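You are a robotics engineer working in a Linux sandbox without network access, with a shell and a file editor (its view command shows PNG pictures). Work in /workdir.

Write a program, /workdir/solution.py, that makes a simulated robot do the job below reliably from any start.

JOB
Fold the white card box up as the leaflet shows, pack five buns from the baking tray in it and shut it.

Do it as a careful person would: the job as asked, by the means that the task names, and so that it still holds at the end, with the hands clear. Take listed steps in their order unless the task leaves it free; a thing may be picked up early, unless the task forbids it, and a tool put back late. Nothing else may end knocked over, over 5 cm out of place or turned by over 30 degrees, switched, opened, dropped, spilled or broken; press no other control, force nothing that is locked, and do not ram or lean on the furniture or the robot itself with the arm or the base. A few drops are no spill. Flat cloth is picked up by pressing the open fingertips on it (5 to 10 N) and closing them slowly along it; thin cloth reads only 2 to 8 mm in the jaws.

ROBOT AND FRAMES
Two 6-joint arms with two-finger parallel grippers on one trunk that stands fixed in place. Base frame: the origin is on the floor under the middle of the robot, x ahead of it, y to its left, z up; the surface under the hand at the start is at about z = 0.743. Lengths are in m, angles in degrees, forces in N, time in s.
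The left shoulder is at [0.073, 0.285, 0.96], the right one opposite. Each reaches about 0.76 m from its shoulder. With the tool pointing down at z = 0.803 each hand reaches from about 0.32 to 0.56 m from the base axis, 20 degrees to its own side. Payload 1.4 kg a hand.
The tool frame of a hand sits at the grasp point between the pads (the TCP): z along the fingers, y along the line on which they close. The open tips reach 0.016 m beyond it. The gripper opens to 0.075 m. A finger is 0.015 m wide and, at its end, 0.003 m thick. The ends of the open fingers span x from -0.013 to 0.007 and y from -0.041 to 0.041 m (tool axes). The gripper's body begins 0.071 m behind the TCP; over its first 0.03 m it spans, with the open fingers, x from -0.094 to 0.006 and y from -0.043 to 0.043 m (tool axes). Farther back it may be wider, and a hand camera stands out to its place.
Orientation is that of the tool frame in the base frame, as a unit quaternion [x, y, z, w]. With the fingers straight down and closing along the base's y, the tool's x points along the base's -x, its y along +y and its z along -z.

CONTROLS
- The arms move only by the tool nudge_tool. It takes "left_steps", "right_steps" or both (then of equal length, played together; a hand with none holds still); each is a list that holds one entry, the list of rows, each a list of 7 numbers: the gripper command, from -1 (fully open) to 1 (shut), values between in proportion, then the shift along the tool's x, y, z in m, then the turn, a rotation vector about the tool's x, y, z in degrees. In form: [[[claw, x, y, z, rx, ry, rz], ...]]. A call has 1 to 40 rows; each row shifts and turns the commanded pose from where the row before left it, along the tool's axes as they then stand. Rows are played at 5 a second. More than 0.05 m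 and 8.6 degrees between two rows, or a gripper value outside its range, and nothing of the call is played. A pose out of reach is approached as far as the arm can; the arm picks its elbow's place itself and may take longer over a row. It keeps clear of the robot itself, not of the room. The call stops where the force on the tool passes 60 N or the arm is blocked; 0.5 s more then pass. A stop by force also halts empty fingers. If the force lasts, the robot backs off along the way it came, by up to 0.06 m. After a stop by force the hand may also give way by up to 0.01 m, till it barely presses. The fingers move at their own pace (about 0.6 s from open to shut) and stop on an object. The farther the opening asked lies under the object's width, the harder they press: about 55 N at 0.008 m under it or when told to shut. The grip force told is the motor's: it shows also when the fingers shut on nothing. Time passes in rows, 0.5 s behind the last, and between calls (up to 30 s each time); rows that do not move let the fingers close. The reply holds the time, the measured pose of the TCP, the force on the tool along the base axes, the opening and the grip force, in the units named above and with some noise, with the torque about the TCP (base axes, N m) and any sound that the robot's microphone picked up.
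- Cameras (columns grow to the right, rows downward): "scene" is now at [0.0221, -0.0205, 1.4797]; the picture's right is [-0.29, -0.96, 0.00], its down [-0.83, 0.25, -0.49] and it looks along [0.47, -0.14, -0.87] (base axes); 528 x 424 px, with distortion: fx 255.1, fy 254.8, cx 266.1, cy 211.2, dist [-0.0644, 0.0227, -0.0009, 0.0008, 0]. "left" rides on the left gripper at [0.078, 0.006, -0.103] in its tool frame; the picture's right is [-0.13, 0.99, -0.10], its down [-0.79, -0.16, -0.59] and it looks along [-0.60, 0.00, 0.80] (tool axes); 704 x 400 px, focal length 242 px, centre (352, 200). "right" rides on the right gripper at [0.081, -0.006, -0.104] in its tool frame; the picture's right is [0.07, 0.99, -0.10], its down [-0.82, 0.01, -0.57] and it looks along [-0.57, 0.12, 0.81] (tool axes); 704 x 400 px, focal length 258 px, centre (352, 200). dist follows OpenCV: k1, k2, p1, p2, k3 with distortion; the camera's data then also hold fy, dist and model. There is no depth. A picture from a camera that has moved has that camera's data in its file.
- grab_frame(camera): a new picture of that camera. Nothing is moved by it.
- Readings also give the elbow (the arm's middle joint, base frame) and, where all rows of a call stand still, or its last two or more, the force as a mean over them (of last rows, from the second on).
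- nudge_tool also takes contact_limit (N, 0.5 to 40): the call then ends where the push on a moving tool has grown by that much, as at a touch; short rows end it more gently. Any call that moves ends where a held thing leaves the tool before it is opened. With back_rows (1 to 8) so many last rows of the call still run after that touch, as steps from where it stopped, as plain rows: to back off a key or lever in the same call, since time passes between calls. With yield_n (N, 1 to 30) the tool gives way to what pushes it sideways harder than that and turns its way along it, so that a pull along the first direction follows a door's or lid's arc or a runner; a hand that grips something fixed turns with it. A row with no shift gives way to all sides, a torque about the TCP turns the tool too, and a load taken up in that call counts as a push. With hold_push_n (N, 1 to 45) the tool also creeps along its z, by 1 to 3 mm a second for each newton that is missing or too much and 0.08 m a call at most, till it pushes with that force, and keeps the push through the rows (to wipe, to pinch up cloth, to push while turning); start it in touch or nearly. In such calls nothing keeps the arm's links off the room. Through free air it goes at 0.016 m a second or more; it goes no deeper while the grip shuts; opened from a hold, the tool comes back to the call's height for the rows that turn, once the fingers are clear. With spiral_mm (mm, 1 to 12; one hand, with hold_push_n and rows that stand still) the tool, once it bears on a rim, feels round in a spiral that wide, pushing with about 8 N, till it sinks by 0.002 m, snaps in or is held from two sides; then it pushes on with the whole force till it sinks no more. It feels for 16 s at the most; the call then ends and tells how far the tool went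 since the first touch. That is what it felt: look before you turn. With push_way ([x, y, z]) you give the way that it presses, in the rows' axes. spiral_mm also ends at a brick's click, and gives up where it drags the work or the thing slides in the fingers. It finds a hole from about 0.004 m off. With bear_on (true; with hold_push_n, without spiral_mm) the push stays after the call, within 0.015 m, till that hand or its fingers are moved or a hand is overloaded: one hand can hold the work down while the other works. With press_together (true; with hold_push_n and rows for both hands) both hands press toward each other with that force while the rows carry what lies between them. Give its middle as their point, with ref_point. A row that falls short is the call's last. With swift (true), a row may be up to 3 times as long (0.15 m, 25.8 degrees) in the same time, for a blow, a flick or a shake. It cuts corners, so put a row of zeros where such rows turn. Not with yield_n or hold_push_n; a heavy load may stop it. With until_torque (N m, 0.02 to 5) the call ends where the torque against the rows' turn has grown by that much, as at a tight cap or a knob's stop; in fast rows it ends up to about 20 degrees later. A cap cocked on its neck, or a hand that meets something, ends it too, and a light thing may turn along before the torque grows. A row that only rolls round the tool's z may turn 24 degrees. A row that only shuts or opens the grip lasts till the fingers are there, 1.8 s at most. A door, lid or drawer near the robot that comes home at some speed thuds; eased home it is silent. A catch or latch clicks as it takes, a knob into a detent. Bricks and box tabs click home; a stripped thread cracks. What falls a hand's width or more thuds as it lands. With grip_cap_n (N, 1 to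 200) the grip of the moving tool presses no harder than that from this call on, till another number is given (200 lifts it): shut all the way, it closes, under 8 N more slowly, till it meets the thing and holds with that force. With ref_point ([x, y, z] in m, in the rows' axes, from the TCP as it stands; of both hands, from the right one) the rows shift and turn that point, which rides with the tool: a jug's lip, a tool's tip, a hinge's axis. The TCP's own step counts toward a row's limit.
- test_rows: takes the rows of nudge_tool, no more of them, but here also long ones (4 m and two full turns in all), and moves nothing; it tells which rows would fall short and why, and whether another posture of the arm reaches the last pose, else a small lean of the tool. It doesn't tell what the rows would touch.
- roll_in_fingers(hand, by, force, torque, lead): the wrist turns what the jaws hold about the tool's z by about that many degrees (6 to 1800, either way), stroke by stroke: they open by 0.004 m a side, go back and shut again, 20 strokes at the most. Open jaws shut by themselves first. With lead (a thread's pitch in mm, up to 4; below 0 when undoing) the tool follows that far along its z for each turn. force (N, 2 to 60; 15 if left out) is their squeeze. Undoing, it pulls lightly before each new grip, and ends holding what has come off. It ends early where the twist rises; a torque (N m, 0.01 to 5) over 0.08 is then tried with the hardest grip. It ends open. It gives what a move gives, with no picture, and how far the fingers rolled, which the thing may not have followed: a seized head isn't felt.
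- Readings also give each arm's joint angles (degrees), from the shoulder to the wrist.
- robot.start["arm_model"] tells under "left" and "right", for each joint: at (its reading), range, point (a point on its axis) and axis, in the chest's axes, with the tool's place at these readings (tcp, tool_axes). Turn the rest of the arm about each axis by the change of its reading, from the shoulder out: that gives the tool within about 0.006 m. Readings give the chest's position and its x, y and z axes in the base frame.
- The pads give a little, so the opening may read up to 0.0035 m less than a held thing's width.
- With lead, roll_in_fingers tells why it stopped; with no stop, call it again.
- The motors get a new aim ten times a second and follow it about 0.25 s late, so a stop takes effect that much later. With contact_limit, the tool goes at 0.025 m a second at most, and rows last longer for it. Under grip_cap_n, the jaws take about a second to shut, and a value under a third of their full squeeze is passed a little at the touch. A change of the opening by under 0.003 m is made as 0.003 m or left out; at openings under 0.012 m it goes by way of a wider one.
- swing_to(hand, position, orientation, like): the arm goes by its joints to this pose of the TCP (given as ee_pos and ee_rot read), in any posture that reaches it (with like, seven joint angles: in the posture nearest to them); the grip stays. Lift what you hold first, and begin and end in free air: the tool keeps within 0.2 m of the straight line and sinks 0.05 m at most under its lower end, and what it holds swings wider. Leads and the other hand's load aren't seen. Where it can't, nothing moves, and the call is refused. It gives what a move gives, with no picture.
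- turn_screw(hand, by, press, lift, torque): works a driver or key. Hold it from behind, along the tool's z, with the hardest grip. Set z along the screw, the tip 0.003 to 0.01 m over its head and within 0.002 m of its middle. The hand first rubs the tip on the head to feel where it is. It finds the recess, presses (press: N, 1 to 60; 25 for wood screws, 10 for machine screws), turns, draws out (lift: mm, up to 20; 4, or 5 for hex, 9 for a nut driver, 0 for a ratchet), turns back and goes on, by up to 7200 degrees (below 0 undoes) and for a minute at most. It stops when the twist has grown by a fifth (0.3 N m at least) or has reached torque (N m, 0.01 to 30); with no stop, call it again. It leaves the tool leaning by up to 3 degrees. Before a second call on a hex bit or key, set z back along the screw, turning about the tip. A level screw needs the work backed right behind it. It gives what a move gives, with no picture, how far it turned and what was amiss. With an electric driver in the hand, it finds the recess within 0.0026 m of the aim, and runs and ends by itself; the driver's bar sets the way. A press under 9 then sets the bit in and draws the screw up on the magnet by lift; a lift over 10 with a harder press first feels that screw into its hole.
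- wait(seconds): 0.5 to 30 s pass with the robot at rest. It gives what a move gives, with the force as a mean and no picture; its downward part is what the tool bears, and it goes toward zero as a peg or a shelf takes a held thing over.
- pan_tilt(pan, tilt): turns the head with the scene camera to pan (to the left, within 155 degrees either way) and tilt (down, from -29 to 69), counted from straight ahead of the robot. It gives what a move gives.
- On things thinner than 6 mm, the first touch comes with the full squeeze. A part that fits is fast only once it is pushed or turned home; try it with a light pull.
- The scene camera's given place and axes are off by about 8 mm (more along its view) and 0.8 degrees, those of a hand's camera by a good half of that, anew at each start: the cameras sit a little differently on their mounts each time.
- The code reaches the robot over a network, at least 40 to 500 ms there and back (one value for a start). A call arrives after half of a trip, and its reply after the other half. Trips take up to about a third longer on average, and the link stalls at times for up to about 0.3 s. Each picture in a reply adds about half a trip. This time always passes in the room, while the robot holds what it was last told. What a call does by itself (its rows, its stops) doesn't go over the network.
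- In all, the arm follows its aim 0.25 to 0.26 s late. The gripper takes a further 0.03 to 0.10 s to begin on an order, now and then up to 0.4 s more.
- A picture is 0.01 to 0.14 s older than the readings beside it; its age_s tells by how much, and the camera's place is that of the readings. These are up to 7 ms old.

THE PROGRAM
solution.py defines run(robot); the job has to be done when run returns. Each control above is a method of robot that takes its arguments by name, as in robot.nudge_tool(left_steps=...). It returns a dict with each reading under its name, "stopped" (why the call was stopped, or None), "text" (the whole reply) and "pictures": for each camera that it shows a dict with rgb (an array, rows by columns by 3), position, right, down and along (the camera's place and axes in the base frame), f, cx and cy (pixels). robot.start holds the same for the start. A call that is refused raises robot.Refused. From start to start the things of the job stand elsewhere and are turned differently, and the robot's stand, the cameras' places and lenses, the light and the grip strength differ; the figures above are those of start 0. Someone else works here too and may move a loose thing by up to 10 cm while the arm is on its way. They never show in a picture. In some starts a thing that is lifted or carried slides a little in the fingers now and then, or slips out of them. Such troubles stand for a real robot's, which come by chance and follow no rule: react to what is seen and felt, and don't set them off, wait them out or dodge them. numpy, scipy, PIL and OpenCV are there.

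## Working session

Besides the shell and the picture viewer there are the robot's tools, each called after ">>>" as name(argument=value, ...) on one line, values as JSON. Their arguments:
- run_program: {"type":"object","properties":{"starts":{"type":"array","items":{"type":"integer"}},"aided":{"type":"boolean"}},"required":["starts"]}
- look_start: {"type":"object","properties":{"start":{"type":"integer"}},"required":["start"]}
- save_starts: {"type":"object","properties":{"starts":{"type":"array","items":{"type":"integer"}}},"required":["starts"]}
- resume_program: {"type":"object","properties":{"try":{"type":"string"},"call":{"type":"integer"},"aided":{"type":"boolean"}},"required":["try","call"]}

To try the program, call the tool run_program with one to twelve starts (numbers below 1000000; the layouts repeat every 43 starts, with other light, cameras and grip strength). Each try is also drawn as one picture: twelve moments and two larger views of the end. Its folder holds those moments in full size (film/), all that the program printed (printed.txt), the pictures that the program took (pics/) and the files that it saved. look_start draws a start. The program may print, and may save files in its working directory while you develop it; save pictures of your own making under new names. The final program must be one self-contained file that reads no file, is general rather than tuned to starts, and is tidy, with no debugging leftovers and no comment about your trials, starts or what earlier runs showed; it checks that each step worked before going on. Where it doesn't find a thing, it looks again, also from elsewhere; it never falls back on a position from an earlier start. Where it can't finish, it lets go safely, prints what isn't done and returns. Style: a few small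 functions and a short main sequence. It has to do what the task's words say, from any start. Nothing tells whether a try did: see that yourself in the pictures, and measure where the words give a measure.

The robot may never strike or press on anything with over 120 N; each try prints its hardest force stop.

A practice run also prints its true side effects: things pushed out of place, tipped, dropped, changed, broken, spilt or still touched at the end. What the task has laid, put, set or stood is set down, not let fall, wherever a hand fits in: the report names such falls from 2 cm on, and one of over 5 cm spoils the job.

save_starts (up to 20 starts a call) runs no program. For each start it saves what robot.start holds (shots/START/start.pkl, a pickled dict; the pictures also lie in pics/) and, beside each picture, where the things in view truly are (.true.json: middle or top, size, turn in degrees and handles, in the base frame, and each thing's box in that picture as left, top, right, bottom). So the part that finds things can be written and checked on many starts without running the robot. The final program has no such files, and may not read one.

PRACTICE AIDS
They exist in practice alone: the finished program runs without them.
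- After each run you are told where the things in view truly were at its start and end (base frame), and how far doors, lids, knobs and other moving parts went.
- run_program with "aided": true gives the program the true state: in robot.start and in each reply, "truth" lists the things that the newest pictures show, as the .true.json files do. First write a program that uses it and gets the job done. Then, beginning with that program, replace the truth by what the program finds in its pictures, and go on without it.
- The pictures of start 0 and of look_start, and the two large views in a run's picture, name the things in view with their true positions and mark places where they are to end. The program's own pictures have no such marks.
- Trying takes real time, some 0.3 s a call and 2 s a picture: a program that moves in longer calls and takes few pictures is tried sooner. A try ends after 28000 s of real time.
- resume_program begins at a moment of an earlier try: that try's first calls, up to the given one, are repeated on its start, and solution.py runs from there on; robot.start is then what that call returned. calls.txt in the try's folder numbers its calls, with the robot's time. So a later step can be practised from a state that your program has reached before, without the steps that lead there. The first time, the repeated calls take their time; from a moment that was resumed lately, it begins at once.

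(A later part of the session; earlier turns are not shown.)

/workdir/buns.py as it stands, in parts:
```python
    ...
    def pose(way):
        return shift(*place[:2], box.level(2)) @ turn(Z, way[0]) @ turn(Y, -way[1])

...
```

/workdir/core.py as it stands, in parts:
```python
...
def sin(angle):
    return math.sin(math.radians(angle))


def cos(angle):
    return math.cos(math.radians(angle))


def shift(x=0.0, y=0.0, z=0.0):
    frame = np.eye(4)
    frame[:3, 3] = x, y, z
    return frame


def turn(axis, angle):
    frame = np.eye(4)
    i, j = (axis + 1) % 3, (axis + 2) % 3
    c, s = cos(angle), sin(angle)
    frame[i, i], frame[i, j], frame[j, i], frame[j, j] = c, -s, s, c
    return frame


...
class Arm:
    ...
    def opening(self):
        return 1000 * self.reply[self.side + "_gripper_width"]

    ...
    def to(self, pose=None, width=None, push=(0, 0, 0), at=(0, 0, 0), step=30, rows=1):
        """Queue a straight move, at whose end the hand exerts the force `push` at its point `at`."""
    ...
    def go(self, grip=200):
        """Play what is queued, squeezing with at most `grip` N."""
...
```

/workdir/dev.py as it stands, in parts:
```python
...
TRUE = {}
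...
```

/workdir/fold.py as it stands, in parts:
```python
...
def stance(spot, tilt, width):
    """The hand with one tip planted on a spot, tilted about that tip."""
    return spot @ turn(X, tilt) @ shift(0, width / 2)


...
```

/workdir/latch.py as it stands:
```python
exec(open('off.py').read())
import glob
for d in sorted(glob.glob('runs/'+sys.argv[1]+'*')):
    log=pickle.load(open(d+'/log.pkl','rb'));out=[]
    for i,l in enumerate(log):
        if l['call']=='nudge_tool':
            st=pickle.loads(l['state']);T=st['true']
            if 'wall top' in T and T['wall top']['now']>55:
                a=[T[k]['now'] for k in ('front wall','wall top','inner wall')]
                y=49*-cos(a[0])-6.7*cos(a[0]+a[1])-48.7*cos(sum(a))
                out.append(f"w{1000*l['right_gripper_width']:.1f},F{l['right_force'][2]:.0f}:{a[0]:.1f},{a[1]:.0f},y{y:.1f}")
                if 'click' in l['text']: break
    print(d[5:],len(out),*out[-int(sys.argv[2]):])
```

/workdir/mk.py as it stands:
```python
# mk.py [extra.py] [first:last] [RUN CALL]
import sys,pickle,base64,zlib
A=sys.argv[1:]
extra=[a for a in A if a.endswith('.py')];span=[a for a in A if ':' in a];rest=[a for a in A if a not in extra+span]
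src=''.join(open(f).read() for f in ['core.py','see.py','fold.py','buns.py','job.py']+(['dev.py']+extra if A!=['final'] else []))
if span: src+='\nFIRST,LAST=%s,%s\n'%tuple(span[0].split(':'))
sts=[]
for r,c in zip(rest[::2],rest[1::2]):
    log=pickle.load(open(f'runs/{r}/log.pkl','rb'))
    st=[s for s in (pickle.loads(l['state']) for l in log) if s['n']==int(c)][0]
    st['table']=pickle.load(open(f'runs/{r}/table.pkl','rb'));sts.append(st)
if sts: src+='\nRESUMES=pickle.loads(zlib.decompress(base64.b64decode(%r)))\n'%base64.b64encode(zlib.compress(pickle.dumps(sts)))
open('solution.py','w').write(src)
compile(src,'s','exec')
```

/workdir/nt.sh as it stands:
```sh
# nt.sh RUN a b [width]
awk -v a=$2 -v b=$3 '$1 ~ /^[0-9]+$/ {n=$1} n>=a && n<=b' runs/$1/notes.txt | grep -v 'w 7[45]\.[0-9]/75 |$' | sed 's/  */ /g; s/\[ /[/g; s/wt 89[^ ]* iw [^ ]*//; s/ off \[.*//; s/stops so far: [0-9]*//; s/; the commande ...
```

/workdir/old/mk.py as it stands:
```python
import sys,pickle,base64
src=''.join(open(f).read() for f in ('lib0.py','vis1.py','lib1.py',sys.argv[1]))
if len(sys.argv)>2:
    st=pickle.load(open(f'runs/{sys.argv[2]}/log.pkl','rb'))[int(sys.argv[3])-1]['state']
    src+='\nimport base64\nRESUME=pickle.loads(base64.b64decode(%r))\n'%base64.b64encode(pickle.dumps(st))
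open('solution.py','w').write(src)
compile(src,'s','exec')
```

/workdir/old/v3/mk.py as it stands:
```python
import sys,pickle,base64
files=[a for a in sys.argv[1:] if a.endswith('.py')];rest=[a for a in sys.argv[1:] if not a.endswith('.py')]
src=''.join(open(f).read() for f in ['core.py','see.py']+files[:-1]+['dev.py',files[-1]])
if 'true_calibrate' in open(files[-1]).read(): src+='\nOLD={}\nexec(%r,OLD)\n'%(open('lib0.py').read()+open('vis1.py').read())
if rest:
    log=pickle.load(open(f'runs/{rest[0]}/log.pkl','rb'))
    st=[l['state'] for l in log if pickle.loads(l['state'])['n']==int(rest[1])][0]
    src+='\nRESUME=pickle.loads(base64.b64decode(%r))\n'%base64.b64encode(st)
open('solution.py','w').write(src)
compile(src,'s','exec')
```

```bash
cd /workdir; for d in runs/088_start* runs/084_start*; do echo -n "${d#runs/} "; grep '^## [2456]' $d/notes.txt | sed 's/.*call [0-9]* box//; s/ LB[^ ]*//; s/ RB[^ ]*//' | awk '{printf "|"; for(i=5;i<=NF;i++) printf " %s",$i}'; echo; done; cat strokes.py
```

```text
088_start0 | Ls81 Rs78| Ls82 Rs78 LF82 RF82| Ls82 Rs78 LF82 RF82 fw26 iw78| Ls89 Rs89 LF90 RF90 fw90 wt82 iw97
088_start10 | Ls73 Rs79| Ls73 Rs80 LF82 RF82| Ls73 Rs80 LF82 RF81 fw26 iw86| Ls86 Rs86 LF88 RF?88 fw79 wt40 iw76
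088_start14 
088_start18 | Ls78 Rs78| Ls79 Rs79 LF82 RF81| Ls79 Rs79 LF82 RF81 fw24 iw81| Ls89 Rs89 LF90 RF90 fw90 wt81 iw98
088_start2 | Ls68 Rs81| Ls68 Rs81 LF82 RF82| Ls68 Rs81 LF82 RF82 fw24 iw76
088_start20 | Ls76 Rs77| Ls76 Rs78 LF82 RF82| Ls76 Rs78 LF82 RF79 fw24 wt?8 iw72
088_start27 | Ls80 Rs78
088_start28 | Ls77 Rs79| Ls78 Rs80 LF83 RF82| Ls78 Rs79 LF82 RF82 iw25| Ls78 Rs79 LF82 RF82 iw25
088_start35 | Ls83 Rs79| Ls83 Rs80 LF82 RF82| Ls82 Rs80 LF82 RF82 fw29 wt?10 iw68| Ls89 Rs89 LF90 RF90 fw90 wt82 iw97
088_start37 | Ls82 Rs79| Ls82 Rs80 LF82 RF82| Ls82 Rs80 LF82 RF82 fw25 wt?5 iw77
088_start8 | Ls82 Rs79| Ls83 Rs79 LF83 RF82| Ls83 Rs79 LF82 RF82 fw27 iw78
088_start9 | Ls81 Rs80| Ls82 Rs81 LF83 RF82| Ls82 Rs81 LF83 RF82 fw23 wt?6 iw73| Ls89 Rs89 LF90 RF90 fw89 wt86 iw94
084_start0 | Ls80 Rs79| Ls80 Rs79 LF82 RF82| Ls79 Rs78 LF82 RF82 fw35 iw72| Ls89 Rs89 LF90 RF90 fw89 wt85 iw94
084_start12 | Ls80 Rs80| Ls80 Rs81 LF83 RF82| Ls80 Rs81 LF82 RF81 fw22 iw80| Ls89 Rs89 LF90 RF90 fw90 wt81 iw98
084_start2 | Ls80 Rs80| Ls81 Rs81 LF82 RF82| Ls81 Rs80 LF82 RF82 fw22 iw80| Ls89 Rs89 LF90 RF90 fw90 wt80 iw99
084_start28 | Ls80 Rs79| Ls81 Rs80 LF83 RF82| Ls81 Rs80 LF83 RF82 fw25 iw79| Ls89 Rs89 LF?90 RF90 fw89 wt84 iw95
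084_start33 | Ls78 Rs82| Ls79 Rs82 LF84 RF82| Ls79 Rs82 LF84 RF81 fw23 wt?4 iw74| Ls89 Rs89 LF90 RF?90 fw89 wt85 iw94
084_start37 | Ls81 Rs79| Ls82 Rs79 LF83 RF82| Ls82 Rs79 LF82 RF82 fw19 wt?4 iw78| Ls89 Rs89 LF90 RF90 fw90 wt82 iw97
084_start7 | Ls80 Rs80| Ls80 Rs80 LF82 RF82| Ls80 Rs80 LF82 RF80 fw21 iw84| Ls89 Rs89 LF90 RF90 fw90 wt81 iw98
# one line per lever stroke: width/angle(lateral error) per stage
import sys,pickle,re,numpy as np
exec(open('off.py').read())
run=sys.argv[1];lo,hi=(int(sys.argv[2]),int(sys.argv[3])) if len(sys.argv)>2 else (0,99999)
cur=None;ang={}
for line in open(f'runs/{run}/notes.txt'):
    w=line.split()
    if w[0].isdigit(): n=int(w[0])
    if w[0].isdigit() and '|' in line:
        for k,v in re.findall(r' ([A-Za-z]{2,3})(-?\d+)',line.split('|')[1]): ang[k]=int(v)
    if not lo<=n<=hi: continue
    if w[0]=='approach': cur=[];a0=dict(ang);n0=n
    elif w[0].isdigit() and cur is not None and 'err' in line:
        e=[int(v) for v in re.search(r'err \[(.*?)\]',line)[1].split()]
        cur.append((float(re.search(r' w ([\d.]+)',line)[1]),dict(ang),e))
    elif w[0]=='look' and cur:
        ks=['Ls','Rs','fw','iw','fl','Lw','Rw']
        k=max(ks,key=lambda k:max(c[1].get(k,0) for c in cur)-min([c[1].get(k,0) for c in cur]+[a0.get(k,0)]))
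        ax,sg={'Ls':(0,-1),'Rs':(0,1),'fw':(1,-1),'iw':(1,-1),'fl':(1,1),'Lw':(0,-1),'Rw':(0,1)}[k]
        print(n0,k,*[f"{c[0]:.0f}/{c[1].get(k,0)}{'+%d'%c[1].get('wt',0) if k=='iw' else ''}({sg*c[2][ax]})" for c in cur[:7]],'->',cur[-1][1].get(k,0),*re.findall(k+r' (-?\d+)/',line));cur=None
    elif w[0] in('##','!!'): print(line.strip()[:150])
```

```bash
cd /workdir && for s in 2 10 20 18 14 37; do echo "== $s"; python3 strokes.py 088_start$s 0 $(grep '^## 2' runs/088_start$s/notes.txt | sed 's/.*call \([0-9]*\).*/\1/' | grep . || echo 200) | cut -c1-170; done
```

```text
== 2
## 0 fetch_the_blank call 51 box 377 279 738 17
## 1 calibrate_the_left_arm call 62 box 377 279 738 17
64 Ls 74/0(4) 68/0(4) 57/0(10) 52/0(9) 48/0(10) 43/0(11) 38/0(11) -> 0
93 Rs 75/0(-4) 64/0(-7) 64/3(-6) 64/7(-7) 64/12(-9) 63/18(-9) 62/25(-9) -> 13
122 Rs 75/13(-6) 64/14(-10) 59/32(-11) 57/45(-9) 53/53(-6) 75/26(-3) 75/26(-1) -> 26 28
143 Rs 75/26(-5) 63/26(-9) 58/47(-12) 53/61(-10) 50/71(-8) 75/37(1) 75/37(1) -> 37
164 Rs 75/37(-4) 55/48(-13) 38/83(-19) 20/114(-17) 16/130(-10) 16/130(-8) 75/73(0) -> 73
194 Ls 74/0(9) 70/0(10) 66/2(6) 61/2(4) 56/2(2) 51/2(-1) 45/2(-3) -> 2
223 Ls 75/2(10) 64/2(8) 64/4(8) 64/7(7) 64/13(5) 59/13(1) 53/13(-1) -> 13
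252 Ls 74/13(8) 67/13(16) 55/13(8) 50/13(10) 44/13(7) 39/13(5) 33/13(4) -> 13
281 Ls 74/13(9) 70/13(11) 58/13(4) 53/13(5) 48/13(4) 43/13(0) 37/13(-1) -> 13
310 Ls 75/13(9) 67/13(6) 66/3(6) 66/7(5) 66/12(2) 61/12(-1) 55/12(-3) -> 12
339 Ls 74/12(8) 66/12(16) 59/5(11) 59/9(12) 59/14(10) 58/19(8) 58/26(7) -> 20
368 Ls 74/20(7) 64/21(1) 57/40(0) 52/53(1) 49/61(4) 75/31(-1) 75/31(-3) -> 31
389 Ls 75/31(7) 63/31(0) 57/54(-4) 52/70(-6) 33/102(-12) 16/125(-10) 75/68(-2) -> 68
414 Rs 75/73(-5) 52/78(-14) 41/118(-16) 33/135(-13) 30/137(-9) 30/137(-8) 75/81(0) -> 81
## 2 raise_the_sides call 435 box 412 285 738 -2 Ls68 Rs81
== 10
## 0 fetch_the_blank call 6 box 420 288 738 -35
## 1 calibrate_the_left_arm call 17 box 420 288 738 -35
19 Ls 74/0(9) 70/0(7) 66/2(4) 66/6(4) 65/11(3) 65/16(1) 60/16(-3) -> 16
48 Ls 75/16(8) 66/16(5) 66/4(4) 66/7(4) 66/12(2) 65/18(0) 64/26(-2) -> 21
77 Ls 75/21(7) 62/22(0) 59/41(-2) 56/55(-4) 53/65(-4) 75/33(0) 75/33(-1) -> 33
98 Ls 75/33(6) 62/33(-1) 55/56(-3) 47/69(-1) 43/80(1) 43/81(3) 75/44(3) -> 44 47
121 Ls 75/44(6) 61/44(0) 54/68(-5) 35/99(-11) 20/130(-10) 20/131(-4) 75/73(0) -> 73 79
153 Rs 74/0(-4) 64/0(-4) 64/5(-4) 64/9(-6) 63/14(-6) 63/20(-6) 62/27(-6) -> 21
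182 Rs 75/21(-3) 61/22(-8) 57/42(-9) 55/55(-7) 52/66(-7) 74/33(-1) 74/33(1) -> 33
203 Rs 74/33(-4) 62/33(-9) 57/55(-12) 50/71(-9) 42/81(-4) 42/81(-1) 74/44(-3) -> 44
226 Rs 74/44(-5) 62/45(-11) 52/71(-15) 33/102(-18) 20/130(-14) 20/131(-9) 75/73(-3) -> 73
249 Rs 75/73(-3) 59/73(-10) 42/117(-17) 34/135(-11) 32/136(-8) 32/136(-7) 75/79(-1) -> 79
## 2 raise_the_sides call 270 box 403 270 739 0 Ls73 Rs79
== 20
## 0 fetch_the_blank call 51 box 345 283 732 10
## 1 calibrate_the_left_arm call 62 box 345 283 732 10
64 Ls 73/0(6) 67/0(2) 56/0(8) 51/0(7) 46/0(8) 41/0(8) 36/0(8) -> 0
93 Rs 75/0(-6) 66/0(-8) 65/3(-8) 65/7(-9) 64/12(-11) 64/17(-11) 63/26(-11) -> 21
122 Rs 75/21(-4) 61/21(-10) 56/41(-11) 53/54(-9) 45/59(-8) 75/30(0) 75/30(2) -> 30
!! FAILED the left arm was stopped on its way ['raise_the_sides:1029', 'crease:749', 'lever:728', 'go:280', 'fail:158']
143 Rs 75/30(-4) 61/30(-10) 54/51(-12) 48/62(-9) 42/33(6) 75/33(-1) 62/33(7) -> 33
177 Rs 75/33(-5) 60/33(-10) 53/55(-12) 47/68(-10) 40/76(-2) 40/76(-1) 75/41(3) -> 41
200 Rs 75/41(-5) 61/42(-12) 45/76(-19) 23/112(-23) 17/135(-15) 17/135(-13) 75/77(0) -> 77
230 Ls 74/0(8) 67/0(10) 66/4(9) 66/8(8) 66/14(5) 66/19(3) 64/28(1) -> 23
259 Ls 75/23(10) 62/23(5) 56/42(0) 50/54(2) 46/60(5) 75/31(-1) 75/31(0) -> 31
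280 Ls 74/31(9) 62/32(2) 56/53(-3) 49/68(-1) 44/79(1) 44/79(2) 75/44(-1) -> 44
303 Ls 74/44(10) 60/45(2) 47/75(-6) 25/111(-11) 19/132(-5) 19/133(-3) 75/76(-3) -> 76
## 2 raise_the_sides call 324 box 415 284 732 0 Ls76 Rs77
== 18
## 0 fetch_the_blank call 21 box 448 199 751 -23
## 1 calibrate_the_left_arm call 32 box 448 199 751 -23
34 Ls 75/0(12) 65/0(9) 65/6(8) 65/10(7) 65/14(6) 64/19(3) 63/28(1) -> 22
63 Ls 75/22(9) 61/22(3) 55/42(0) 51/54(2) 47/62(3) 75/31(0) 75/31(1) -> 31
84 Ls 75/31(9) 61/31(2) 54/55(-1) 33/92(-9) 15/122(-7) 15/123(-1) 75/68(-1) -> 68
114 Ls 75/68(10) 58/69(2) 39/110(-8) 30/136(-5) 29/136(-2) 29/136(-1) 75/79(1) -> 79
137 Rs 74/0(-2) 58/0(-2) 57/5(0) 57/8(-1) 57/13(-1) 57/18(-2) 55/25(-1) -> 8
166 Rs 75/8(-4) 65/8(-6) 65/11(-6) 65/15(-8) 64/21(-9) 64/26(-9) 63/34(-8) -> 24
195 Rs 75/24(-3) 61/24(-6) 57/44(-9) 52/55(-8) 46/61(-10) 75/31(-1) 75/31(1) -> 31
216 Rs 75/31(-3) 61/31(-8) 57/50(-11) 50/63(-8) 39/64(-9) 39/65(-5) 75/33(1) -> 33
250 Rs 75/33(-2) 60/34(-8) 40/76(-18) 20/110(-16) 16/122(-8) 15/122(-7) 75/68(-2) -> 68
273 Rs 75/68(-3) 58/69(-9) 39/108(-18) 29/136(-12) 28/135(-8) 28/135(-8) 75/78(-1) -> 78
## 2 raise_the_sides call 294 box 431 216 751 -5 Ls78 Rs78
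== 14
## 0 fetch_the_blank call 21 box 354 179 741 -1
## 1 calibrate_the_left_arm call 32 box 354 179 741 -1
34 Rs 74/0(-3) 66/0(-3) 65/5(-4) 65/9(-6) 65/14(-7) 64/19(-7) 63/27(-8) -> 21
63 Rs 75/21(-2) 62/22(-8) 58/41(-12) 56/55(-12) 53/66(-11) 75/33(-2) 75/33(0) -> 33
84 Rs 75/33(-4) 61/33(-9) 56/55(-14) 51/71(-14) 46/83(-13) 45/80(-12) 75/44(-2) -> 44
107 Rs 75/44(-4) 60/44(-9) 51/68(-14) 39/92(-16) 20/126(-19) 19/128(-11) 75/70(-1) -> 70
!! FAILED the left arm has no room for its work ['raise_the_sides:1032', 'crease:749', 'lever:726', 'go:273', 'fail:158']
137 Ls 75/0(0) 75/0(1) 75/0(1) 75/0(0) 75/0(-1) 75/0(-2) 75/0(2) -> 0
!! FAILED the left arm has no room for its work ['raise_the_sides:1032', 'crease:749', 'lever:726', 'go:273', 'fail:158']
162 Ls 75/0(0) 75/0(0) 75/0(-1) 75/0(1) 75/0(1) 75/0(-2) 75/0(1) -> 0
!! FAILED the left arm has no room for its work ['raise_the_sides:1032', 'crease:749', 'lever:726', 'go:273', 'fail:158']
== 37
## 0 fetch_the_blank call 21 box 417 248 732 14
## 1 calibrate_the_left_arm call 32 box 417 248 732 14
34 Ls 75/0(8) 72/0(10) 60/0(5) 55/0(4) 50/0(3) 45/0(-1) 40/0(-2) -> 0
63 Ls 74/0(9) 65/0(7) 65/3(8) 65/7(6) 64/12(5) 64/18(4) 63/26(1) -> 21
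92 Ls 75/21(8) 62/21(3) 59/42(-1) 54/56(-3) 49/64(0) 75/33(-2) 75/33(-2) -> 33
113 Ls 75/33(9) 60/33(4) 56/54(-1) 48/71(-3) 25/108(-10) 15/121(-4) 75/67(0) -> 67
143 Ls 75/67(9) 58/69(2) 38/117(-10) 30/136(-6) 27/140(-4) 26/141(-3) 75/82(0) -> 82
166 Rs 74/0(-6) 58/0(-2) 58/5(0) 58/9(-1) 57/14(-1) 57/18(-1) 56/26(-1) -> 20
!! FAILED the left arm was stopped on its way ['raise_the_sides:1032', 'crease:749', 'lever:728', 'go:280', 'fail:158']
195 Rs 75/20(-6) 62/20(-11) 59/40(-12) 55/53(-11) 50/61(3) 75/60(0) 70/30(1) -> 30 27
229 Rs 75/30(-8) 61/30(-12) 54/51(-13) 49/65(-11) 42/71(-8) 75/37(-1) 75/37(-1) -> 37
250 Rs 75/37(-5) 59/37(-10) 50/62(-12) 39/86(-12) 17/119(-15) 16/120(-7) 75/67(1) -> 67
273 Rs 75/67(-6) 59/67(-11) 38/111(-20) 30/136(-14) 28/136(-11) 28/136(-11) 75/79(-2) -> 79
## 2 raise_the_sides call 294 box 393 237 732 -2 Ls82 Rs79
```

```bash
cd /workdir && grep -h -B3 '^!! FAILED' runs/088_start*/notes.txt | sed 's/  */ /g; s/\[ /[/g; s/ off \[.*//; s/; the commanded.*//' | cut -c1-260
```

```text
515 736s l [-16 -132 24] err [-1 -1 -1 0 0 0] w 74.9/75 |
 approach 0.84 pose err [-4.3 -0.7 1.1 1.3]
518 739s l [-18 -128 2] err [-3 3 2 1 1 0] w 74.9/75 | stops so far: 1, the hardest at 60 N stopped in row 9 (left hand): the force on the tool passed its limit at 60 N (the readings are from after the stop)
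!! FAILED the left arm was stopped on its way ['crease_the_front:1059', 'crease:749', 'lever:726', 'go:280', 'fail:158']
--
820 1091s l [26 -56 97] err [0 -2 2 0 0 0] w 74.9/75 | 387 198 745 -21 stops so far: 1, the hardest at 60 N
823 1094s l [57 34 97] err [-2 -1 2 0 0 0] w 74.9/75 | stops so far: 1, the hardest at 60 N
 look 0.73 pose err [-1.3 -2.5 1.1 0.7] Rs 78/83 wt 43/39 iw 70/73
!! FAILED the tabs did not click home ['lock_the_front:1071']
--
820 950s l [14 -56 94] err [0 -1 -1 0 0 0] w 75.0/75 | 375 234 739 -10
823 952s l [49 22 96] err [1 0 1 0 0 0] w 75.0/75 |
 look 0.73 pose err [1.5 1.4 -2.5 -1.5] Ls 79/73 LF 76/82 LB 92/87 fw 29/54 wt 43/2 iw 70/86
!! FAILED the tabs did not click home ['lock_the_front:1071']
--
1364 1537s l [57 0 77] err [0 -1 -1 0 0 0] w 74.5/75 | 437 158 739 1 Ls74 Rs80 fw53
1366 1538s l [93 -1 95] err [1 -1 0 0 0 0] w 74.5/75 |
 look 0.51 pose err [-17.4 1.6 -2.5 -2.7] Ls 89/74 Rs 89/80 LF 89/82 RF 89/82 LB 92/87 fw 89/53 wt 89/34 iw 89/68 Lw 93/90 fl 52/48
!! FAILED the box did not come along ['raise_the_back_wall:1084', 'slide:778']
--
1394 1575s l [92 0 94] err [0 0 -1 0 0 0] w 74.8/75 |
1397 1578s l [43 -147 93] err [-1 -2 -2 0 0 0] w 74.8/75 |
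1400 1582s l [-23 -80 94] err [-2 0 -1 0 1 0] w 74.8/75 |
!! FAILED the box is not to be seen ['raise_the_back_wall:1084', 'slide:776', 'look:579']
--
137 162s l [-113 15 22] err [-1 0 -1 0 0 0] w 75.0/75 |
 approach 0.88 pose err [-1. 0.6 -1.8 0.5]
 TEST left hand would fall short: row 8, 9, 10, 11 (row 8: the arm would meet the robot's body; short by 0.003 m and 1.0 degrees; no clear posture reaches the last pose from here; it does with the tool turned by [-1.0, 15.0, 3.0] degrees about the base axes)
!! FAILED the left arm has no room for its work ['raise_the_sides:1032', 'crease:749', 'lever:726', 'go:273', 'fail:158']
--
162 188s l [-109 15 24] err [2 0 1 0 -1 0] w 75.0/75 |
 approach 0.86 pose err [-0.6 -0. -1.8 0.5]
 TEST left hand would fall short: row 6, 9, 10, 11 (row 6: the arm would meet the robot's body; short by 0.006 m and 1.0 degrees; no clear posture reaches the last pose from here; it does with the tool turned by [-3.0, 29.0, 6.0] degrees about the base axes)
!! FAILED the left arm has no room for its work ['raise_the_sides:1032', 'crease:749', 'lever:726', 'go:273', 'fail:158']
--
184 212s l [-112 16 24] err [-1 1 1 0 0 0] w 75.0/75 |
 approach 0.87 pose err [-0.7 0.2 -1.8 0.5]
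 TEST left hand would fall short: row 8, 9, 10, 11 (row 8: the arm would meet the robot's body; short by 0.004 m and 1.0 degrees; no clear posture reaches the last pose from here; it does with the tool turned by [-1.0, 15.0, 3.0] degrees about the base axes)
!! FAILED the left arm has no room for its work ['raise_the_sides:1032', 'crease:749', 'lever:726', 'go:273', 'fail:158']
--
920 1054s l [-51 145 95] err [2 5 0 0 -1 0] w 74.7/75 |
923 1058s l [-29 -70 95] err [1 4 0 0 -1 0] w 74.7/75 |
 look 0.70 pose err [3.8 -3.1 0.4 0.9] LF 78/82 RF 79/82 fw -2/50 wt 43/2 iw 70/77
!! FAILED the tabs did not click home ['lock_the_front:1071']
--
1198 1320s l [26 -53 84] err [0 2 -11 2 -1 -1] w 75.0/75 |
1201 1323s l [-53 -8 84] err [1 5 -11 2 -1 -1] w 75.0/75 |
 look 0.71 pose err [3.9 -0.1 0.4 0.4] LF 78/82 RF 79/82 fw 68/56 wt 43/2 iw 70/77
!! FAILED the tabs did not click home ['lock_the_front:1071']
--
1476 1587s l [27 -53 84] err [1 2 -11 3 -2 -1] w 75.0/75 |
1479 1590s l [72 36 88] err [3 3 -7 3 -2 -1] w 75.0/75 |
 look 0.76 pose err [2.3 -1. 0.4 0.5] LF 78/82 RF 79/82 fw 48/56 wt 43/2 iw 70/77
!! FAILED the tabs did not click home ['lock_the_front:1071']
--
150 216s l [90 43 1] err [-12 -2 -7 -1 3 0] w 54.2/39 F[2 1 30] g15 | Rs51
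152 218s l [88 43 4] err [-9 -2 -7 -1 3 0] w 47.5/32 F[5 0 22] g7 | 338 281 732 10 Rs62
154 220s l [98 44 14] err [6 -1 1 0 2 0] w 42.5/26 | 334 280 732 10 Rs33 stops so far: 1, the hardest at 60 N stopped in row 3 (left hand): the force on the tool passed its limit at 60 N (the readings are from after the stop)
!! FAILED the left arm was stopped on its way ['raise_the_sides:1029', 'crease:749', 'lever:728', 'go:280', 'fail:158']
--
824 1216s l [-54 143 96] err [-3 1 1 0 0 1] w 75.0/75 | stops so far: 1, the hardest at 60 N
827 1220s l [54 31 96] err [-1 0 1 0 0 0] w 75.0/75 | stops so far: 1, the hardest at 60 N
 look 0.77 pose err [-4.1 -1.7 3.3 -0.8] fw 50/53 wt 43/8 iw 70/77
!! FAILED the tabs did not click home ['lock_the_front:1071']
--
1102 1568s l [58 29 96] err [1 -1 1 0 0 0] w 74.9/75 | stops so far: 1, the hardest at 60 N
1105 1571s l [23 -55 96] err [1 -2 1 0 0 0] w 74.9/75 | stops so far: 1, the hardest at 60 N
 look 0.77 pose err [-3.8 -2.5 3.3 -0.9] fw 66/53 wt 43/8 iw 70/77
!! FAILED the tabs did not click home ['lock_the_front:1071']
--
351 442s l [-116 88 94] err [0 0 -1 0 0 0] w 75.0/75 |
354 447s l [-8 237 95] err [1 -1 0 0 0 0] w 75.0/75 |
357 452s l [-170 12 96] err [0 0 1 0 0 0] w 75.0/75 |
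!! FAILED the box is not to be seen ['fold_the_ears:1050', 'look:579']
--
385 489s l [-44 37 118] err [0 0 0 0 0 0] w 75.0/75 |
388 492s l [-108 101 120] err [3 0 2 0 0 0] w 75.0/75 |
391 496s l [6 182 120] err [4 -1 1 0 0 0] w 75.0/75 |
!! FAILED the box is not to be seen ['fold_the_ears:1050', 'look:579']
--
422 536s l [-166 25 120] err [-3 -1 1 0 0 0] w 75.0/75 |
425 540s l [-119 172 124] err [-2 1 5 0 0 0] w 75.0/75 |
428 544s l [-3 252 126] err [0 0 6 0 0 0] w 75.0/75 |
!! FAILED the box is not to be seen ['fold_the_ears:1050', 'look:579']
--
435 676s l [5 -137 181] err [20 -8 86 3 -8 -1] w 74.9/75 |
438 681s l [-67 -4 180] err [25 -7 85 4 -7 -1] w 74.9/75 |
441 686s l [-101 -222 163] err [24 -8 68 3 -8 -1] w 74.9/75 |
!! FAILED the box is not to be seen ['crease_the_front:1059', 'crease:750', 'look:579']
--
826 1122s l [27 -60 85] err [2 -1 -10 2 -1 -1] w 74.8/75 |
829 1125s l [60 43 91] err [2 1 -4 3 -1 -1] w 74.8/75 |
 look 0.72 pose err [-0.8 -3.7 2.8 0.7] Rs 79/84 RF 78/83 LB 91/87
!! FAILED the tabs did not click home ['lock_the_front:1071']
--
202 274s l [93 44 2] err [-12 0 -6 0 3 0] w 59.3/54 F[3 0 28] g5 | Rs40
204 277s l [92 44 8] err [-11 -1 -4 0 2 0] w 55.2/52 F[2 0 24] g11 | Rs53
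206 279s l [102 46 21] err [3 1 6 1 0 0] w 49.7/48 | 409 236 733 -2 tilt 1 Rs61 stops so far: 1, the hardest at 60 N stopped in row 3 (left hand): the force on the tool passed its limit at 60 N (the readings are from after the stop)
!! FAILED the left arm was stopped on its way ['raise_the_sides:1032', 'crease:749', 'lever:728', 'go:280', 'fail:158']
--
 approach 0.74 pose err [1.7 -4.7 2.4 0.2] RF 78/82 LB 91/87 wt 0/5 iw 80/76
487 712s l [-23 -130 -7] err [-8 -1 -5 -2 2 0] w 74.6/75 F[3 1 43] g0 | stops so far: 1, the hardest at 60 N
489 714s l [-24 -122 0] err [-9 3 1 -1 3 0] w 66.2/55 F[-2 0 6] g0 | 402 237 732 -9 iw77 stops so far: 2, the hardest at 60 N stopped in row 3 (left hand): the force on the tool passed its limit at 60 N (the readings are from after the stop)
!! FAILED the left arm was stopped on its way ['crease_the_front:1059', 'crease:749', 'lever:728', 'go:280', 'fail:158']
--
636 900s r [53 -95 16] err [-2 -1 4 0 1 -1] w 13.0/13 F[0 3 28] g0 | Ls89 Rs89 wt82 iw98 heard: click, click stops so far: 2, the hardest at 60 N
638 903s r [56 -93 73] err [1 0 1 0 0 0] w 36.0/36 F[4 8 -2] g0 | wt81 stops so far: 2, the hardest at 60 N
 TEST right hand would fall short: row 3 (row 3: the arm would meet the other arm; short by 0.01 m and 0.0 degrees; another posture of the arm reaches the last pose)
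!! FAILED the right arm has no room for its work ['lock_the_front:1067', 'park:691', 'go:273', 'fail:158']
--
408 638s l [64 -59 94] err [0 2 -1 0 0 0] w 74.8/75 | 439 219 743 -12
411 641s l [-8 -5 95] err [1 1 0 0 0 0] w 74.8/75 |
 look 0.79 pose err [-4. 0. 7.4 -0.9]
!! FAILED the right front ear would not fold ['fold_the_ears:1052', 'fold_ear:814']
--
 approach 0.67 pose err [-0.4 -6.1 7.4 -0.8]
595 923s l [-24 -128 -6] err [-9 2 -4 -2 3 0] w 74.1/75 F[2 4 43] g0 |
597 924s l [-26 -122 1] err [-12 3 3 -1 4 0] w 71.2/54 | 405 231 743 -3 LF82 stops so far: 1, the hardest at 60 N stopped in row 2 (left hand): the force on the tool passed its limit at 60 N (the readings are from after the stop)
!! FAILED the left arm was stopped on its way ['crease_the_front:1059', 'crease:749', 'lever:728', 'go:280', 'fail:158']
--
713 1063s r [52 -80 41] err [-3 5 11 2 0 -1] w 31.7/32 F[-1 -1 27] g2 | Ls82 Rs81 wt7 iw93 stops so far: 1, the hardest at 60 N
715 1065s r [51 -83 32] err [-4 3 7 1 1 -1] w 31.5/32 F[-3 -7 31] g0 | Ls83 Rs82 RF99 iw97 stops so far: 1, the hardest at 60 N
717 1067s r [50 -82 10] err [-5 6 -10 1 3 0] w 32.1/28 F[4 7 2] g4 | 397 199 747 -21 tilt 2 Ls87 Rs87 LF90 RF90 fw90 wt19 iw128 stops so far: 2, the hardest at 86 N stopped in row 4 (right hand): the force on the tool passed its limit at 86 N (the readings are
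!! FAILED the right arm was stopped on its way ['lock_the_front:1066', 'roll_front:830', 'go:280', 'fail:158']
--
765 1170s l [62 29 90] err [2 0 -5 2 -2 -1] w 74.9/75 |
768 1174s l [28 -40 84] err [-2 3 -11 2 -1 -1] w 74.9/75 |
 look 0.75 pose err [-2.9 -1.3 -0. 0.6] Ls 81/85 Rs 81/85 RF 78/84
!! FAILED the tabs did not click home ['lock_the_front:1071']
--
1144 1704s l [-78 226 21] err [-14 -5 14 -3 4 0] w 13.9/14 F[4 1 6] g2 | 430 135 748 -1 Lw114 stopped in row 3 (left hand): the held thing left the tool
1146 1707s l [-56 234 0] err [5 3 -4 0 0 0] w 12.0/14 F[-7 -1 29] g0 | 436 133 748 -5 Lw117
1148 1710s l [-72 229 14] err [19 -3 -6 -2 30 -1] w 13.9/75 | 425 129 748 -7 Lw105 stops so far: 1 stopped in row 8 (left hand): the arm was blocked (hand on something outside)
!! FAILED the left arm was stopped on its way ['fold_the_wings_and_the_flap:1080', 'crease:749', 'lever:734', 'go:280', 'fail:158']
--
1288 1932s r [-90 -438 66] err [1 3 -2 0 0 0] w 74.6/75 | stops so far: 1
 buns [-49 -388] [-115 -440] [32 -347] [53 -429] true [74 -342 16] [94 -431 16] [-89 -436 16] [-19 -386 16] [-91 -344 16]
 TEST right hand would fall short: row 6, 7, 8, 9, 10, 11, 12, 13, 14, 15, 16, 17, 18, 19, 20, 21, 22 (row 6: the arm would meet the robot's body; short by 0.004 m and 6.0 degrees; another posture of the arm reaches the last pose)
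!! FAILED the right arm has no room for its work ['pack_the_buns:1111', 'move_bun:982', 'take_bun:963', 'go:273', 'fail:158']
```

```bash
cd /workdir && ls old old/*/ | head -60; for r in $(ls -d runs/0[3-8]*/ | awk -F_ '!s[$1]++'); do f=$r/solution.py; [ -f $f ] && grep -h -A3 'clicked' $f | grep -v 'self\.\|def \|^--\|^$\|LOCKED\|look(\|Failed\|box.angles\|rows = ' | tr -s ' ' | tr '\n' ' ' | cut -c1-260 | sed "s|^|${r:5:3} |"; echo; done | awk 'NF>1 {k=$0; sub(/^[0-9]* /,"",k); if(k!=p) print; p=k}'
```

```text
old:
cal.pkl
cal1.py
cal2.py
e1.py
e10.py
e11.py
e12.py
e13.py
e14.py
e15.py
e16.py
e17.py
e18.py
e19.py
e2.py
e20.py
e21.py
e22.py
e23.py
e24.py
e25.py
e3.py
e4.py
e5.py
e6.py
e7.py
e8.py
e9.py
fold0.py
fold1.py
fold2.py
lib1.py
mk.py
reach.py
t1.py
t10.py
t11.py
t12.py
t13.py
t14.py
t2.py
t3.py
t4.py
t5.py
t6.py
t7.py
t8.py
t9.py
v3
v4
v5
v6

old/v3/:
buns.py
core.py
dev.py
fold.py
mk.py
073  if not right.clicked: 
078  if not arm.clicked:  arm.to(hand(-2, 12, 0, 10, 27), width, (0, 0, -press), (94, 0, 87), rows=5).go(grip)  arm.to().to(width=36, rows=3).to(shift(z=60) @ arm.aim).go(8) 
080  if not arm.clicked:  arm.to(hand(-2, 12, 0, 10, 27), width, (0, 0, -press), (94, 0, 87), rows=5).go(grip)  arm.to().to(width=36, rows=3).to(shift(z=60) @ arm.aim).go(8)  park(arm) 
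082  if not arm.clicked:  arm.to(hand(-2, 12, 0, max(width - 3, 10), 27), width, (0, 0, -press), (94, 0, 87), rows=5).go(30)  arm.to().to(width=36, rows=3).to(shift(z=60) @ arm.aim).go(8) 
```

```bash
cd /workdir && for r in $(ls -d runs/0[3-8]*/ | awk -F_ '!s[$1]++'); do f=$r/solution.py; [ -f $f ] && grep -h 'for .*press.* in ' $f | grep -v 'z, width, press in (42' | tr -s ' ' | tr '\n' ' ' | cut -c1-300 | sed "s|^|${r:5:3} |"; echo; done | awk 'NF>1 {k=$0; sub(/^[0-9]* /,"",k); if(k!=p) print; p=k}'; python3 latch.py 078 14; python3 latch.py 079 14;  python3 latch.py 080 14; python3 latch.py 081 14
```

```text
036  for tilt, press, grip in stages: 
051  for tilt, press, grip in stages:  for width, press in (22, 20), (15, 30), (10, 35), (10, 45), (0, 45), (0, 45): 
074  for width, press, grip in (22, 20, 30), (15, 30, 30), (0, 42, 8), (0, 47, 5), (0, 47, 12), (0, 47, 4): 
076  for width, press, grip in (22, 20, 30), (15, 30, 30), (0, 42, 8), (0, 47, 5), (0, 47, 12), (0, 47, 4):  for width, press, side, tilt, grip in (0, 20, 0, 0, 20), (10, 30, 0, 0, 20), (10, 41, 0, 0, 20), (14, 41, 5, 0, 20), (10, 41, 5, 0, 20), (14, 41, 5, -5, 20), (10, 41, 5, -5, 20), (10, 48, 5, -5, 
078  for width, press, grip in (22, 20, 30), (15, 30, 30), (0, 42, 8), (0, 47, 5), (0, 47, 12), (0, 47, 4):  for width, press, grip in (0, 12, 30), (gap, 25, 50), (gap, 42, 50), (0, 42, 50), (0, 48, 50): 
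080  for width, press, grip in (22, 20, 30), (15, 30, 30), (0, 42, 8), (0, 47, 5), (0, 47, 12), (0, 47, 4):  for width, press, grip in [(0, 12, 30), (0, 30, 30), (0, 14, 30), (13, 20, 30), (0, 20, 4), (0, 38, 4)] * 6: 
082  for width, press in [(22, 20), (15, 24)] + [(0, 14), (13, 23), (0, 14), (13, 27), (10, 42), (0, 42), (0, 14), (13, 27)] * 12: 
087  for width, press in [(22, 20), (15, 24), (0, 14), (13, 23)] + [(0, 14), (13, 27), (10, 42), (0, 42)] * 24: 
078_start7 7 w9.0,F16:89.9,72,y6.2 w11.7,F27:89.8,70,y7.8 w11.7,F43:89.8,70,y7.9 w9.2,F44:89.9,70,y7.6 w8.5,F47:89.9,72,y6.2 w8.7,F15:89.9,73,y6.2 w12.6,F27:90.4,81,y7.0
079_start0 17 w9.2,F42:89.9,72,y6.2 w9.2,F47:89.8,72,y6.2 w9.2,F15:89.8,72,y6.2 w13.2,F29:89.8,70,y7.9 w13.2,F42:89.8,70,y7.8 w8.9,F41:89.9,72,y6.2 w8.9,F49:89.9,73,y6.2 w9.2,F17:89.8,73,y6.2 w10.6,F28:90.3,69,y7.9 w10.6,F42:90.1,69,y7.9 w8.9,F43:89.9,73,y6.2 w8.9,F49:89.8,73,y6.1 w9.2,F16:89.8,73,y6.2 w13.9,F28:90.4,80,y7.1
080_start7 34 w8.7,F17:89.9,72,y6.3 w12.6,F24:89.8,70,y7.8 w9.9,F24:90.2,69,y7.8 w10.1,F38:89.8,70,y7.7 w8.7,F16:90.0,72,y6.2 w8.7,F32:89.9,72,y6.2 w8.7,F18:89.9,72,y6.2 w12.6,F24:89.8,70,y7.8 w9.9,F22:90.1,69,y7.8 w10.1,F38:89.9,70,y7.8 w8.7,F16:90.0,72,y6.2 w8.7,F30:89.9,72,y6.2 w8.7,F18:90.0,73,y6.2 w12.6,F23:89.6,80,y7.4
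081_start0 10 w8.9,F16:90.4,62,y6.3 w8.9,F32:90.4,62,y6.3 w8.9,F18:90.4,62,y6.3 w13.2,F23:89.8,67,y11.8 w9.2,F23:89.8,75,y6.3 w9.2,F39:89.7,75,y6.2 w9.2,F17:89.8,75,y6.2 w9.2,F32:89.7,75,y6.2 w9.2,F18:89.7,75,y6.2 w13.2,F22:89.8,81,y7.5
```

```bash
cd /workdir; ./nt.sh 088_start35 566 660 | sed 's/, the hardest.*//'; cat x3.py | head -40
```

```text
568 821s l [-95 4 29] err [1 4 -3 0 0 0] w 2.3/0 | Ls85
570 825s l [-91 -3 77] err [2 -1 -1 0 0 0] w 75.1/75 | 397 200 743 -21 Ls81 fw28
 look 0.84 pose err [1.8 1.8 2.8 0.8] RF 78/82 LB 91/88 wt 0/10 iw 76/68
575 837s l [2 12 -1] err [2 2 -3 1 -1 -1] w 0.0/0 F[-1 0 28] g31 |
 approach 0.65 pose err [1.3 6. 2.8 -0.3] RF 78/82 LB 91/88 wt 0/10 iw 76/68
582 851s r [55 -111 27] err [0 3 1 0 0 0] w 74.8/75 | fw27 wt11 iw74
584 853s r [55 -109 27] err [0 -1 -3 -1 0 0] w 74.8/75 | fw29 iw75
586 854s r [56 -103 36] err [1 -2 -5 -1 0 0] w 74.8/75 | fw32 iw74
588 856s r [56 -98 43] err [1 -5 -6 -2 0 0] w 74.8/75 | fw42 iw69
590 858s r [56 -92 49] err [1 -7 -6 -2 0 0] w 74.8/75 | fw50
592 859s r [56 -86 53] err [1 -8 -4 -3 0 -1] w 75.1/75 F[-6 -9 1] g2 | fw59
594 861s r [56 -79 63] err [1 -4 -1 -2 0 -1] w 75.1/75 F[-3 -6 2] g2 | Ls80 Rs78 RF87 fw79
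596 863s r [55 -71 65] err [0 -4 1 -1 0 -1] w 75.1/75 F[-5 -7 2] g2 | RF94 fw91 wt10
598 864s r [55 -70 64] err [0 -3 0 -2 -1 0] w 75.1/75 F[-5 -9 4] g2 | RF101 fw92
600 866s r [55 -77 60] err [0 3 1 0 0 0] w 58.0/58 | RF103 fw93
602 868s r [55 -80 54] err [0 3 1 0 0 0] w 45.5/45 F[-4 -8 -1] g1 | RF99 fw92
604 870s r [55 -80 52] err [0 4 5 0 0 0] w 39.4/39 F[-6 -11 2] g0 | RF97 wt12 iw76
606 871s r [55 -80 56] err [0 5 12 0 -1 0] w 33.6/34 F[-5 -9 4] g0 | wt11 iw80
608 873s r [53 -80 55] err [-2 6 13 1 1 0] w 33.3/32 F[-4 -6 8] g0 | Rs79 wt13 iw81
610 875s r [52 -81 51] err [-3 5 11 1 1 0] w 33.1/32 F[-1 -2 16] g0 | Rs80 iw86
612 877s r [50 -82 45] err [-5 4 10 1 1 0] w 33.1/32 F[0 -1 22] g0 | Ls82 Rs82 RF95 fw91 iw94
614 880s r [47 -84 22] err [-8 1 -8 0 2 0] w 32.2/32 F[1 -2 23] g4 | Ls84 Rs84 RF91 wt27 iw112
616 882s r [40 -86 -2] err [-15 0 -27 0 8 1] w 32.2/32 F[5 0 24] g4 | Ls86 Rs86 RF90 fw89 wt37 iw113
618 883s r [41 -85 -1] err [-14 2 -21 0 8 1] w 30.4/28 F[4 0 22] g24 | wt33 iw118
620 886s r [44 -89 0] err [-11 0 -12 0 11 0] w 24.4/22 F[9 2 23] g22 | Ls87 Rs87 fw90 wt34 iw124
622 888s r [44 -94 -1] err [-11 -1 -13 1 11 -1] w 15.9/15 F[4 -4 26] g14 | wt48 iw123
624 890s r [46 -94 4] err [-9 -1 -8 1 10 -1] w 9.3/0 F[6 1 17] g27 | Ls88 Rs88 wt58 iw121
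626 893s r [49 -96 10] err [-6 -3 -2 0 5 -1] w 11.6/13 F[1 0 25] g2 | wt69 iw109
628 895s r [50 -94 14] err [-5 -1 2 0 5 -1] w 9.3/0 F[3 2 17] g27 | wt70 iw110
630 897s r [49 -97 10] err [-6 -4 -2 -1 3 -1] w 13.3/13 F[0 -1 29] g0 | iw108
632 899s r [51 -95 19] err [-4 -2 7 0 3 0] w 8.7/10 | iw110 stopped in row 5 (right hand): the held thing left the tool
634 902s r [46 -100 7] err [-9 -7 -5 -2 3 0] w 8.7/0 F[-1 -2 42] g29 |
636 904s r [49 -94 18] err [-6 -1 6 0 2 0] w 8.7/0 F[1 2 21] g28 | 397 201 743 -21
638 906s r [51 -98 13] err [-4 -4 1 -1 1 0] w 12.8/13 F[0 -3 31] g0 | iw109
640 908s r [49 -99 12] err [-6 -6 0 -2 1 0] w 10.4/10 F[-2 -3 43] g4 | wt69
642 910s r [49 -99 12] err [-6 -6 0 -2 1 1] w 9.6/0 F[-2 -4 43] g27 |
644 913s r [52 -94 22] err [-3 -1 10 0 0 1] w 8.7/0 F[-1 -1 20] g37 | iw111
646 915s r [49 -96 14] err [-6 -3 2 -1 0 0] w 13.0/13 F[0 2 31] g2 | wt71 iw103
648 917s r [50 -98 12] err [-5 -5 0 -2 0 1] w 11.9/10 F[-3 -4 44] g17 | wt70 iw104
650 919s r [50 -98 12] err [-5 -5 0 -1 0 1] w 11.6/0 F[-1 0 42] g26 | wt69
652 922s r [53 -93 23] err [-2 0 11 0 0 1] w 9.6/0 F[0 2 21] g24 | 397 202 743 -21 iw110
654 924s r [51 -96 14] err [-4 -3 2 -1 0 1] w 13.3/13 F[-2 -4 32] g2 | 396 202 743 -21 wt71 iw102
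656 926s r [49 -97 12] err [-6 -3 0 -2 0 1] w 11.9/10 F[-1 -2 43] g20 | wt70 iw104
658 928s r [50 -97 12] err [-5 -4 0 -2 0 1] w 11.9/0 F[0 -2 42] g22 | 397 202 743 -21
660 930s r [51 -91 22] err [-4 2 10 0 0 1] w 11.6/0 F[-3 -8 21] g27 | wt69 iw105


def main(left, right, box, table):
    approach(right, box, box.pose @ shift(0, -110, 100) @ turn(Z, 80) @ turn(Y, -15), 100)
    right.travel(before_box(box, -110, 38, 45), box.level(90), 0).to(before_box(box, -98, 38, 45)).go(30)
    left.travel(behind_lid(box, 22) @ shift(0, 25), box.level(200)).go(30)
    swing_lid(left, box, 22, 158)
    left.robot.mark("ajar")
    tuck(left, right, box)
    glance(right)
    left.to(behind_lid(box, 150), step=3).go()
    glance(right); glance(left); table.view()
    for i in range(3):
        left.robot.wait(seconds=5)
    glance(right); table.view()
    left.robot.mark("end")
```

```bash
cd /workdir && cat > x4.py <<'E'


def tab():
    a = [TRUE[k]['now'] for k in ('front wall', 'wall top', 'inner wall')]
    u = -49 * cos(a[0]) - 6.7 * cos(a[0] + a[1]) - 48.7 * cos(sum(a))
    z = 49 * sin(a[0]) + 6.7 * sin(a[0] + a[1]) + 48.7 * sin(sum(a))
    return f"{a} u{u:.1f} z{z:.2f} S{TRUE['left side']['now']},{TRUE['right side']['now']}"


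def main(left, arm, box, table):
    def hand(y, z, tilt, width, lean=22):
        return stance(box.pose @ shift(55, y - 96.5, z), tilt, width) @ turn(Y, -lean) @ turn(Z, 180)

    def do(width, press, grip=30, rows=5, side=0):
        if not arm.clicked:
            try:
                arm.to(hand(-2, 12, 0, max(width - 3, 10), 27), width, box.pose[:3, :3] @ (0, side, -press), (94, 0, 87), rows=rows).go(grip)
            except Failed:
                print("STOP")
            print(width, press, grip, f"w{arm.opening():.1f} F{arm.reply['right_force'][2]:.0f} g{arm.reply['right_grasp_force']:.0f}", tab(), "CLICK" * arm.clicked)

    for a in PLAN:
        do(*a)
E
cat > x5.py <<'E'
PLAN = [(0, 14), (0, 42), (0, 42, 10), (0, 42, 3), (0, 50, 1), (12, 50), (12, 55), (0, 14), (0, 42), (13, 42), (0, 14), (0, 42), (13, 42)]
E
python3 mk.py x4.py x5.py 088_start35 637
```

```text
(no output)
```

>>> resume_program(try="088_start35", call=637, aided=true)

```text
start 35: the program ran to its end; ended at 918 s after 13 calls; force stops 0; side effects: bun box front is still touched; bun box inner is still touched; bun box roll is still touched; picture: runs/089_start35/film.png
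truly, at the start (base frame, m): white card box middle [0.476, 0.144, 0.743], turned -10.0 degrees; bun middle [0.498, -0.304, 0.758], turned -15.0 degrees; white card box inside top [0.477, 0.146, 0.744], turned -10.0 degrees; bun middle [0.654, -0.202, 0.758], turned 157.0 degrees; bun middle [0.536, -0.195, 0.758], turned -74.0 degrees; bun middle [0.464, -0.238, 0.758], turned -139.0 degrees; bun middle [0.606, -0.141, 0.758], turned 14.0 degrees; white card box left front ear middle [0.34, 0.044, 0.743], turned to -0.0 degrees (shut 90.0, open 0.0); white card box left side middle [0.362, 0.165, 0.743], turned to 0.0 degrees (shut 90.0, open 0.0); baking tray middle [0.551, -0.214, 0.747], turned -57.0 degrees; white card box front wall middle [0.455, 0.025, 0.743], turned to -0.0 degrees (shut 90.0, open 0.0); white card box wall top middle [0.45, -0.003, 0.743], turned to -0.0 degrees (shut 90.0, open 0.0); white card box inner wall middle [0.445, -0.03, 0.743], turned to 0.0 degrees (shut 90.0, open 0.0); white card box left back ear middle [0.384, 0.283, 0.743], turned to 0.0 degrees (shut 90.0, open 0.0); white card box back wall middle [0.498, 0.263, 0.743], turned to -0.0 degrees (shut 90.0, open 0.0); white card box right front ear middle [0.569, 0.003, 0.743], turned to -0.0 degrees (shut 90.0, open 0.0)
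truly, at the end (base frame, m): white card box middle [0.397, 0.201, 0.743], turned -21.0 degrees; white card box inside top [0.397, 0.203, 0.744], turned -21.0 degrees; bun middle [0.654, -0.202, 0.758], turned 157.0 degrees; bun middle [0.536, -0.195, 0.758], turned -74.0 degrees; bun middle [0.606, -0.141, 0.758], turned 14.0 degrees; white card box right front ear middle [0.422, 0.091, 0.768], turned to 89.8 degrees (shut 90.0, open 0.0); white card box inner wall middle [0.364, 0.117, 0.768], turned to 97.0 degrees (shut 90.0, open 0.0); white card box front wall middle [0.362, 0.111, 0.767], turned to 90.3 degrees (shut 90.0, open 0.0); white card box wall top middle [0.363, 0.114, 0.792], turned to 83.5 degrees (shut 90.0, open 0.0); white card box right side middle [0.483, 0.168, 0.768], turned to 89.0 degrees (shut 90.0, open 0.0); white card box right back ear middle [0.491, 0.266, 0.768], turned to 86.7 degrees (shut 90.0, open 0.0); white card box back wall middle [0.44, 0.314, 0.743], turned to -0.1 degrees (shut 90.0, open 0.0); white card box left back ear middle [0.371, 0.312, 0.768], turned to 87.6 degrees (shut 90.0, open 0.0); white card box left side middle [0.311, 0.234, 0.768], turned to 89.0 degrees (shut 90.0, open 0.0); white card box left front ear middle [0.305, 0.136, 0.768], turned to 89.8 degrees (shut 90.0, open 0.0); white card box lid middle [0.482, 0.422, 0.743], turned to 0.1 degrees (shut 90.0, open 0.0)
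truly, parts that move: white card box left front ear turns from 90 (shut) to 0 (open) degrees: -0 at the start, -12.2 to 140.4 on the way, 89.8 at the end; white card box left side turns from 90 (shut) to 0 (open) degrees: 0 at the start, 0 to 140.4 on the way, 89 at the end; white card box front wall turns from 90 (shut) to 0 (open) degrees: -0 at the start, -5 to 92.7 on the way, 90.3 at the end; white card box wall top turns from 90 (shut) to 0 (open) degrees: -0 at the start, -0.1 to 83.5 on the way, 83.5 at the end; white card box inner wall turns from 90 (shut) to 0 (open) degrees: 0 at the start, 0 to 124.3 on the way, 97 at the end; white card box left back ear turns from 90 (shut) to 0 (open) degrees: 0 at the start, -12.2 to 152.2 on the way, 87.6 at the end; white card box back wall turns from 90 (shut) to 0 (open) degrees: -0 at the start, -0.8 to 1.1 on the way, -0.1 at the end; white card box right front ear turns from 90 (shut) to 0 (open) degrees: -0 at the start, -6.4 to 141.2 on the way, 89.8 at the end
0 14 30 w8.7 F20 g28 [90.2, 69.9, 110.2] u6.2 z2.58 S88.4,88.3 
0 42 30 w8.7 F41 g29 [90.3, 70.4, 109.7] u6.2 z2.51 S88.4,88.4 
0 42 10 w9.0 F41 g13 [90.1, 72.6, 107.6] u6.2 z2.29 S88.5,88.5 
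0 42 3 w9.6 F40 g6 [90.3, 80.3, 100.1] u6.3 z1.40 S88.8,88.8 CLICK
```

```bash
cd /workdir && cat > x5.py <<'E'
PLAN = [(0, 14), (0, 14, 10), (0, 14, 3), (0, 20, 3), (0, 26, 3), (0, 32, 3), (0, 38, 3), (0, 44, 3), (0, 44, 1)]
E
python3 mk.py x4.py x5.py 088_start35 637
```

```text
(no output)
```

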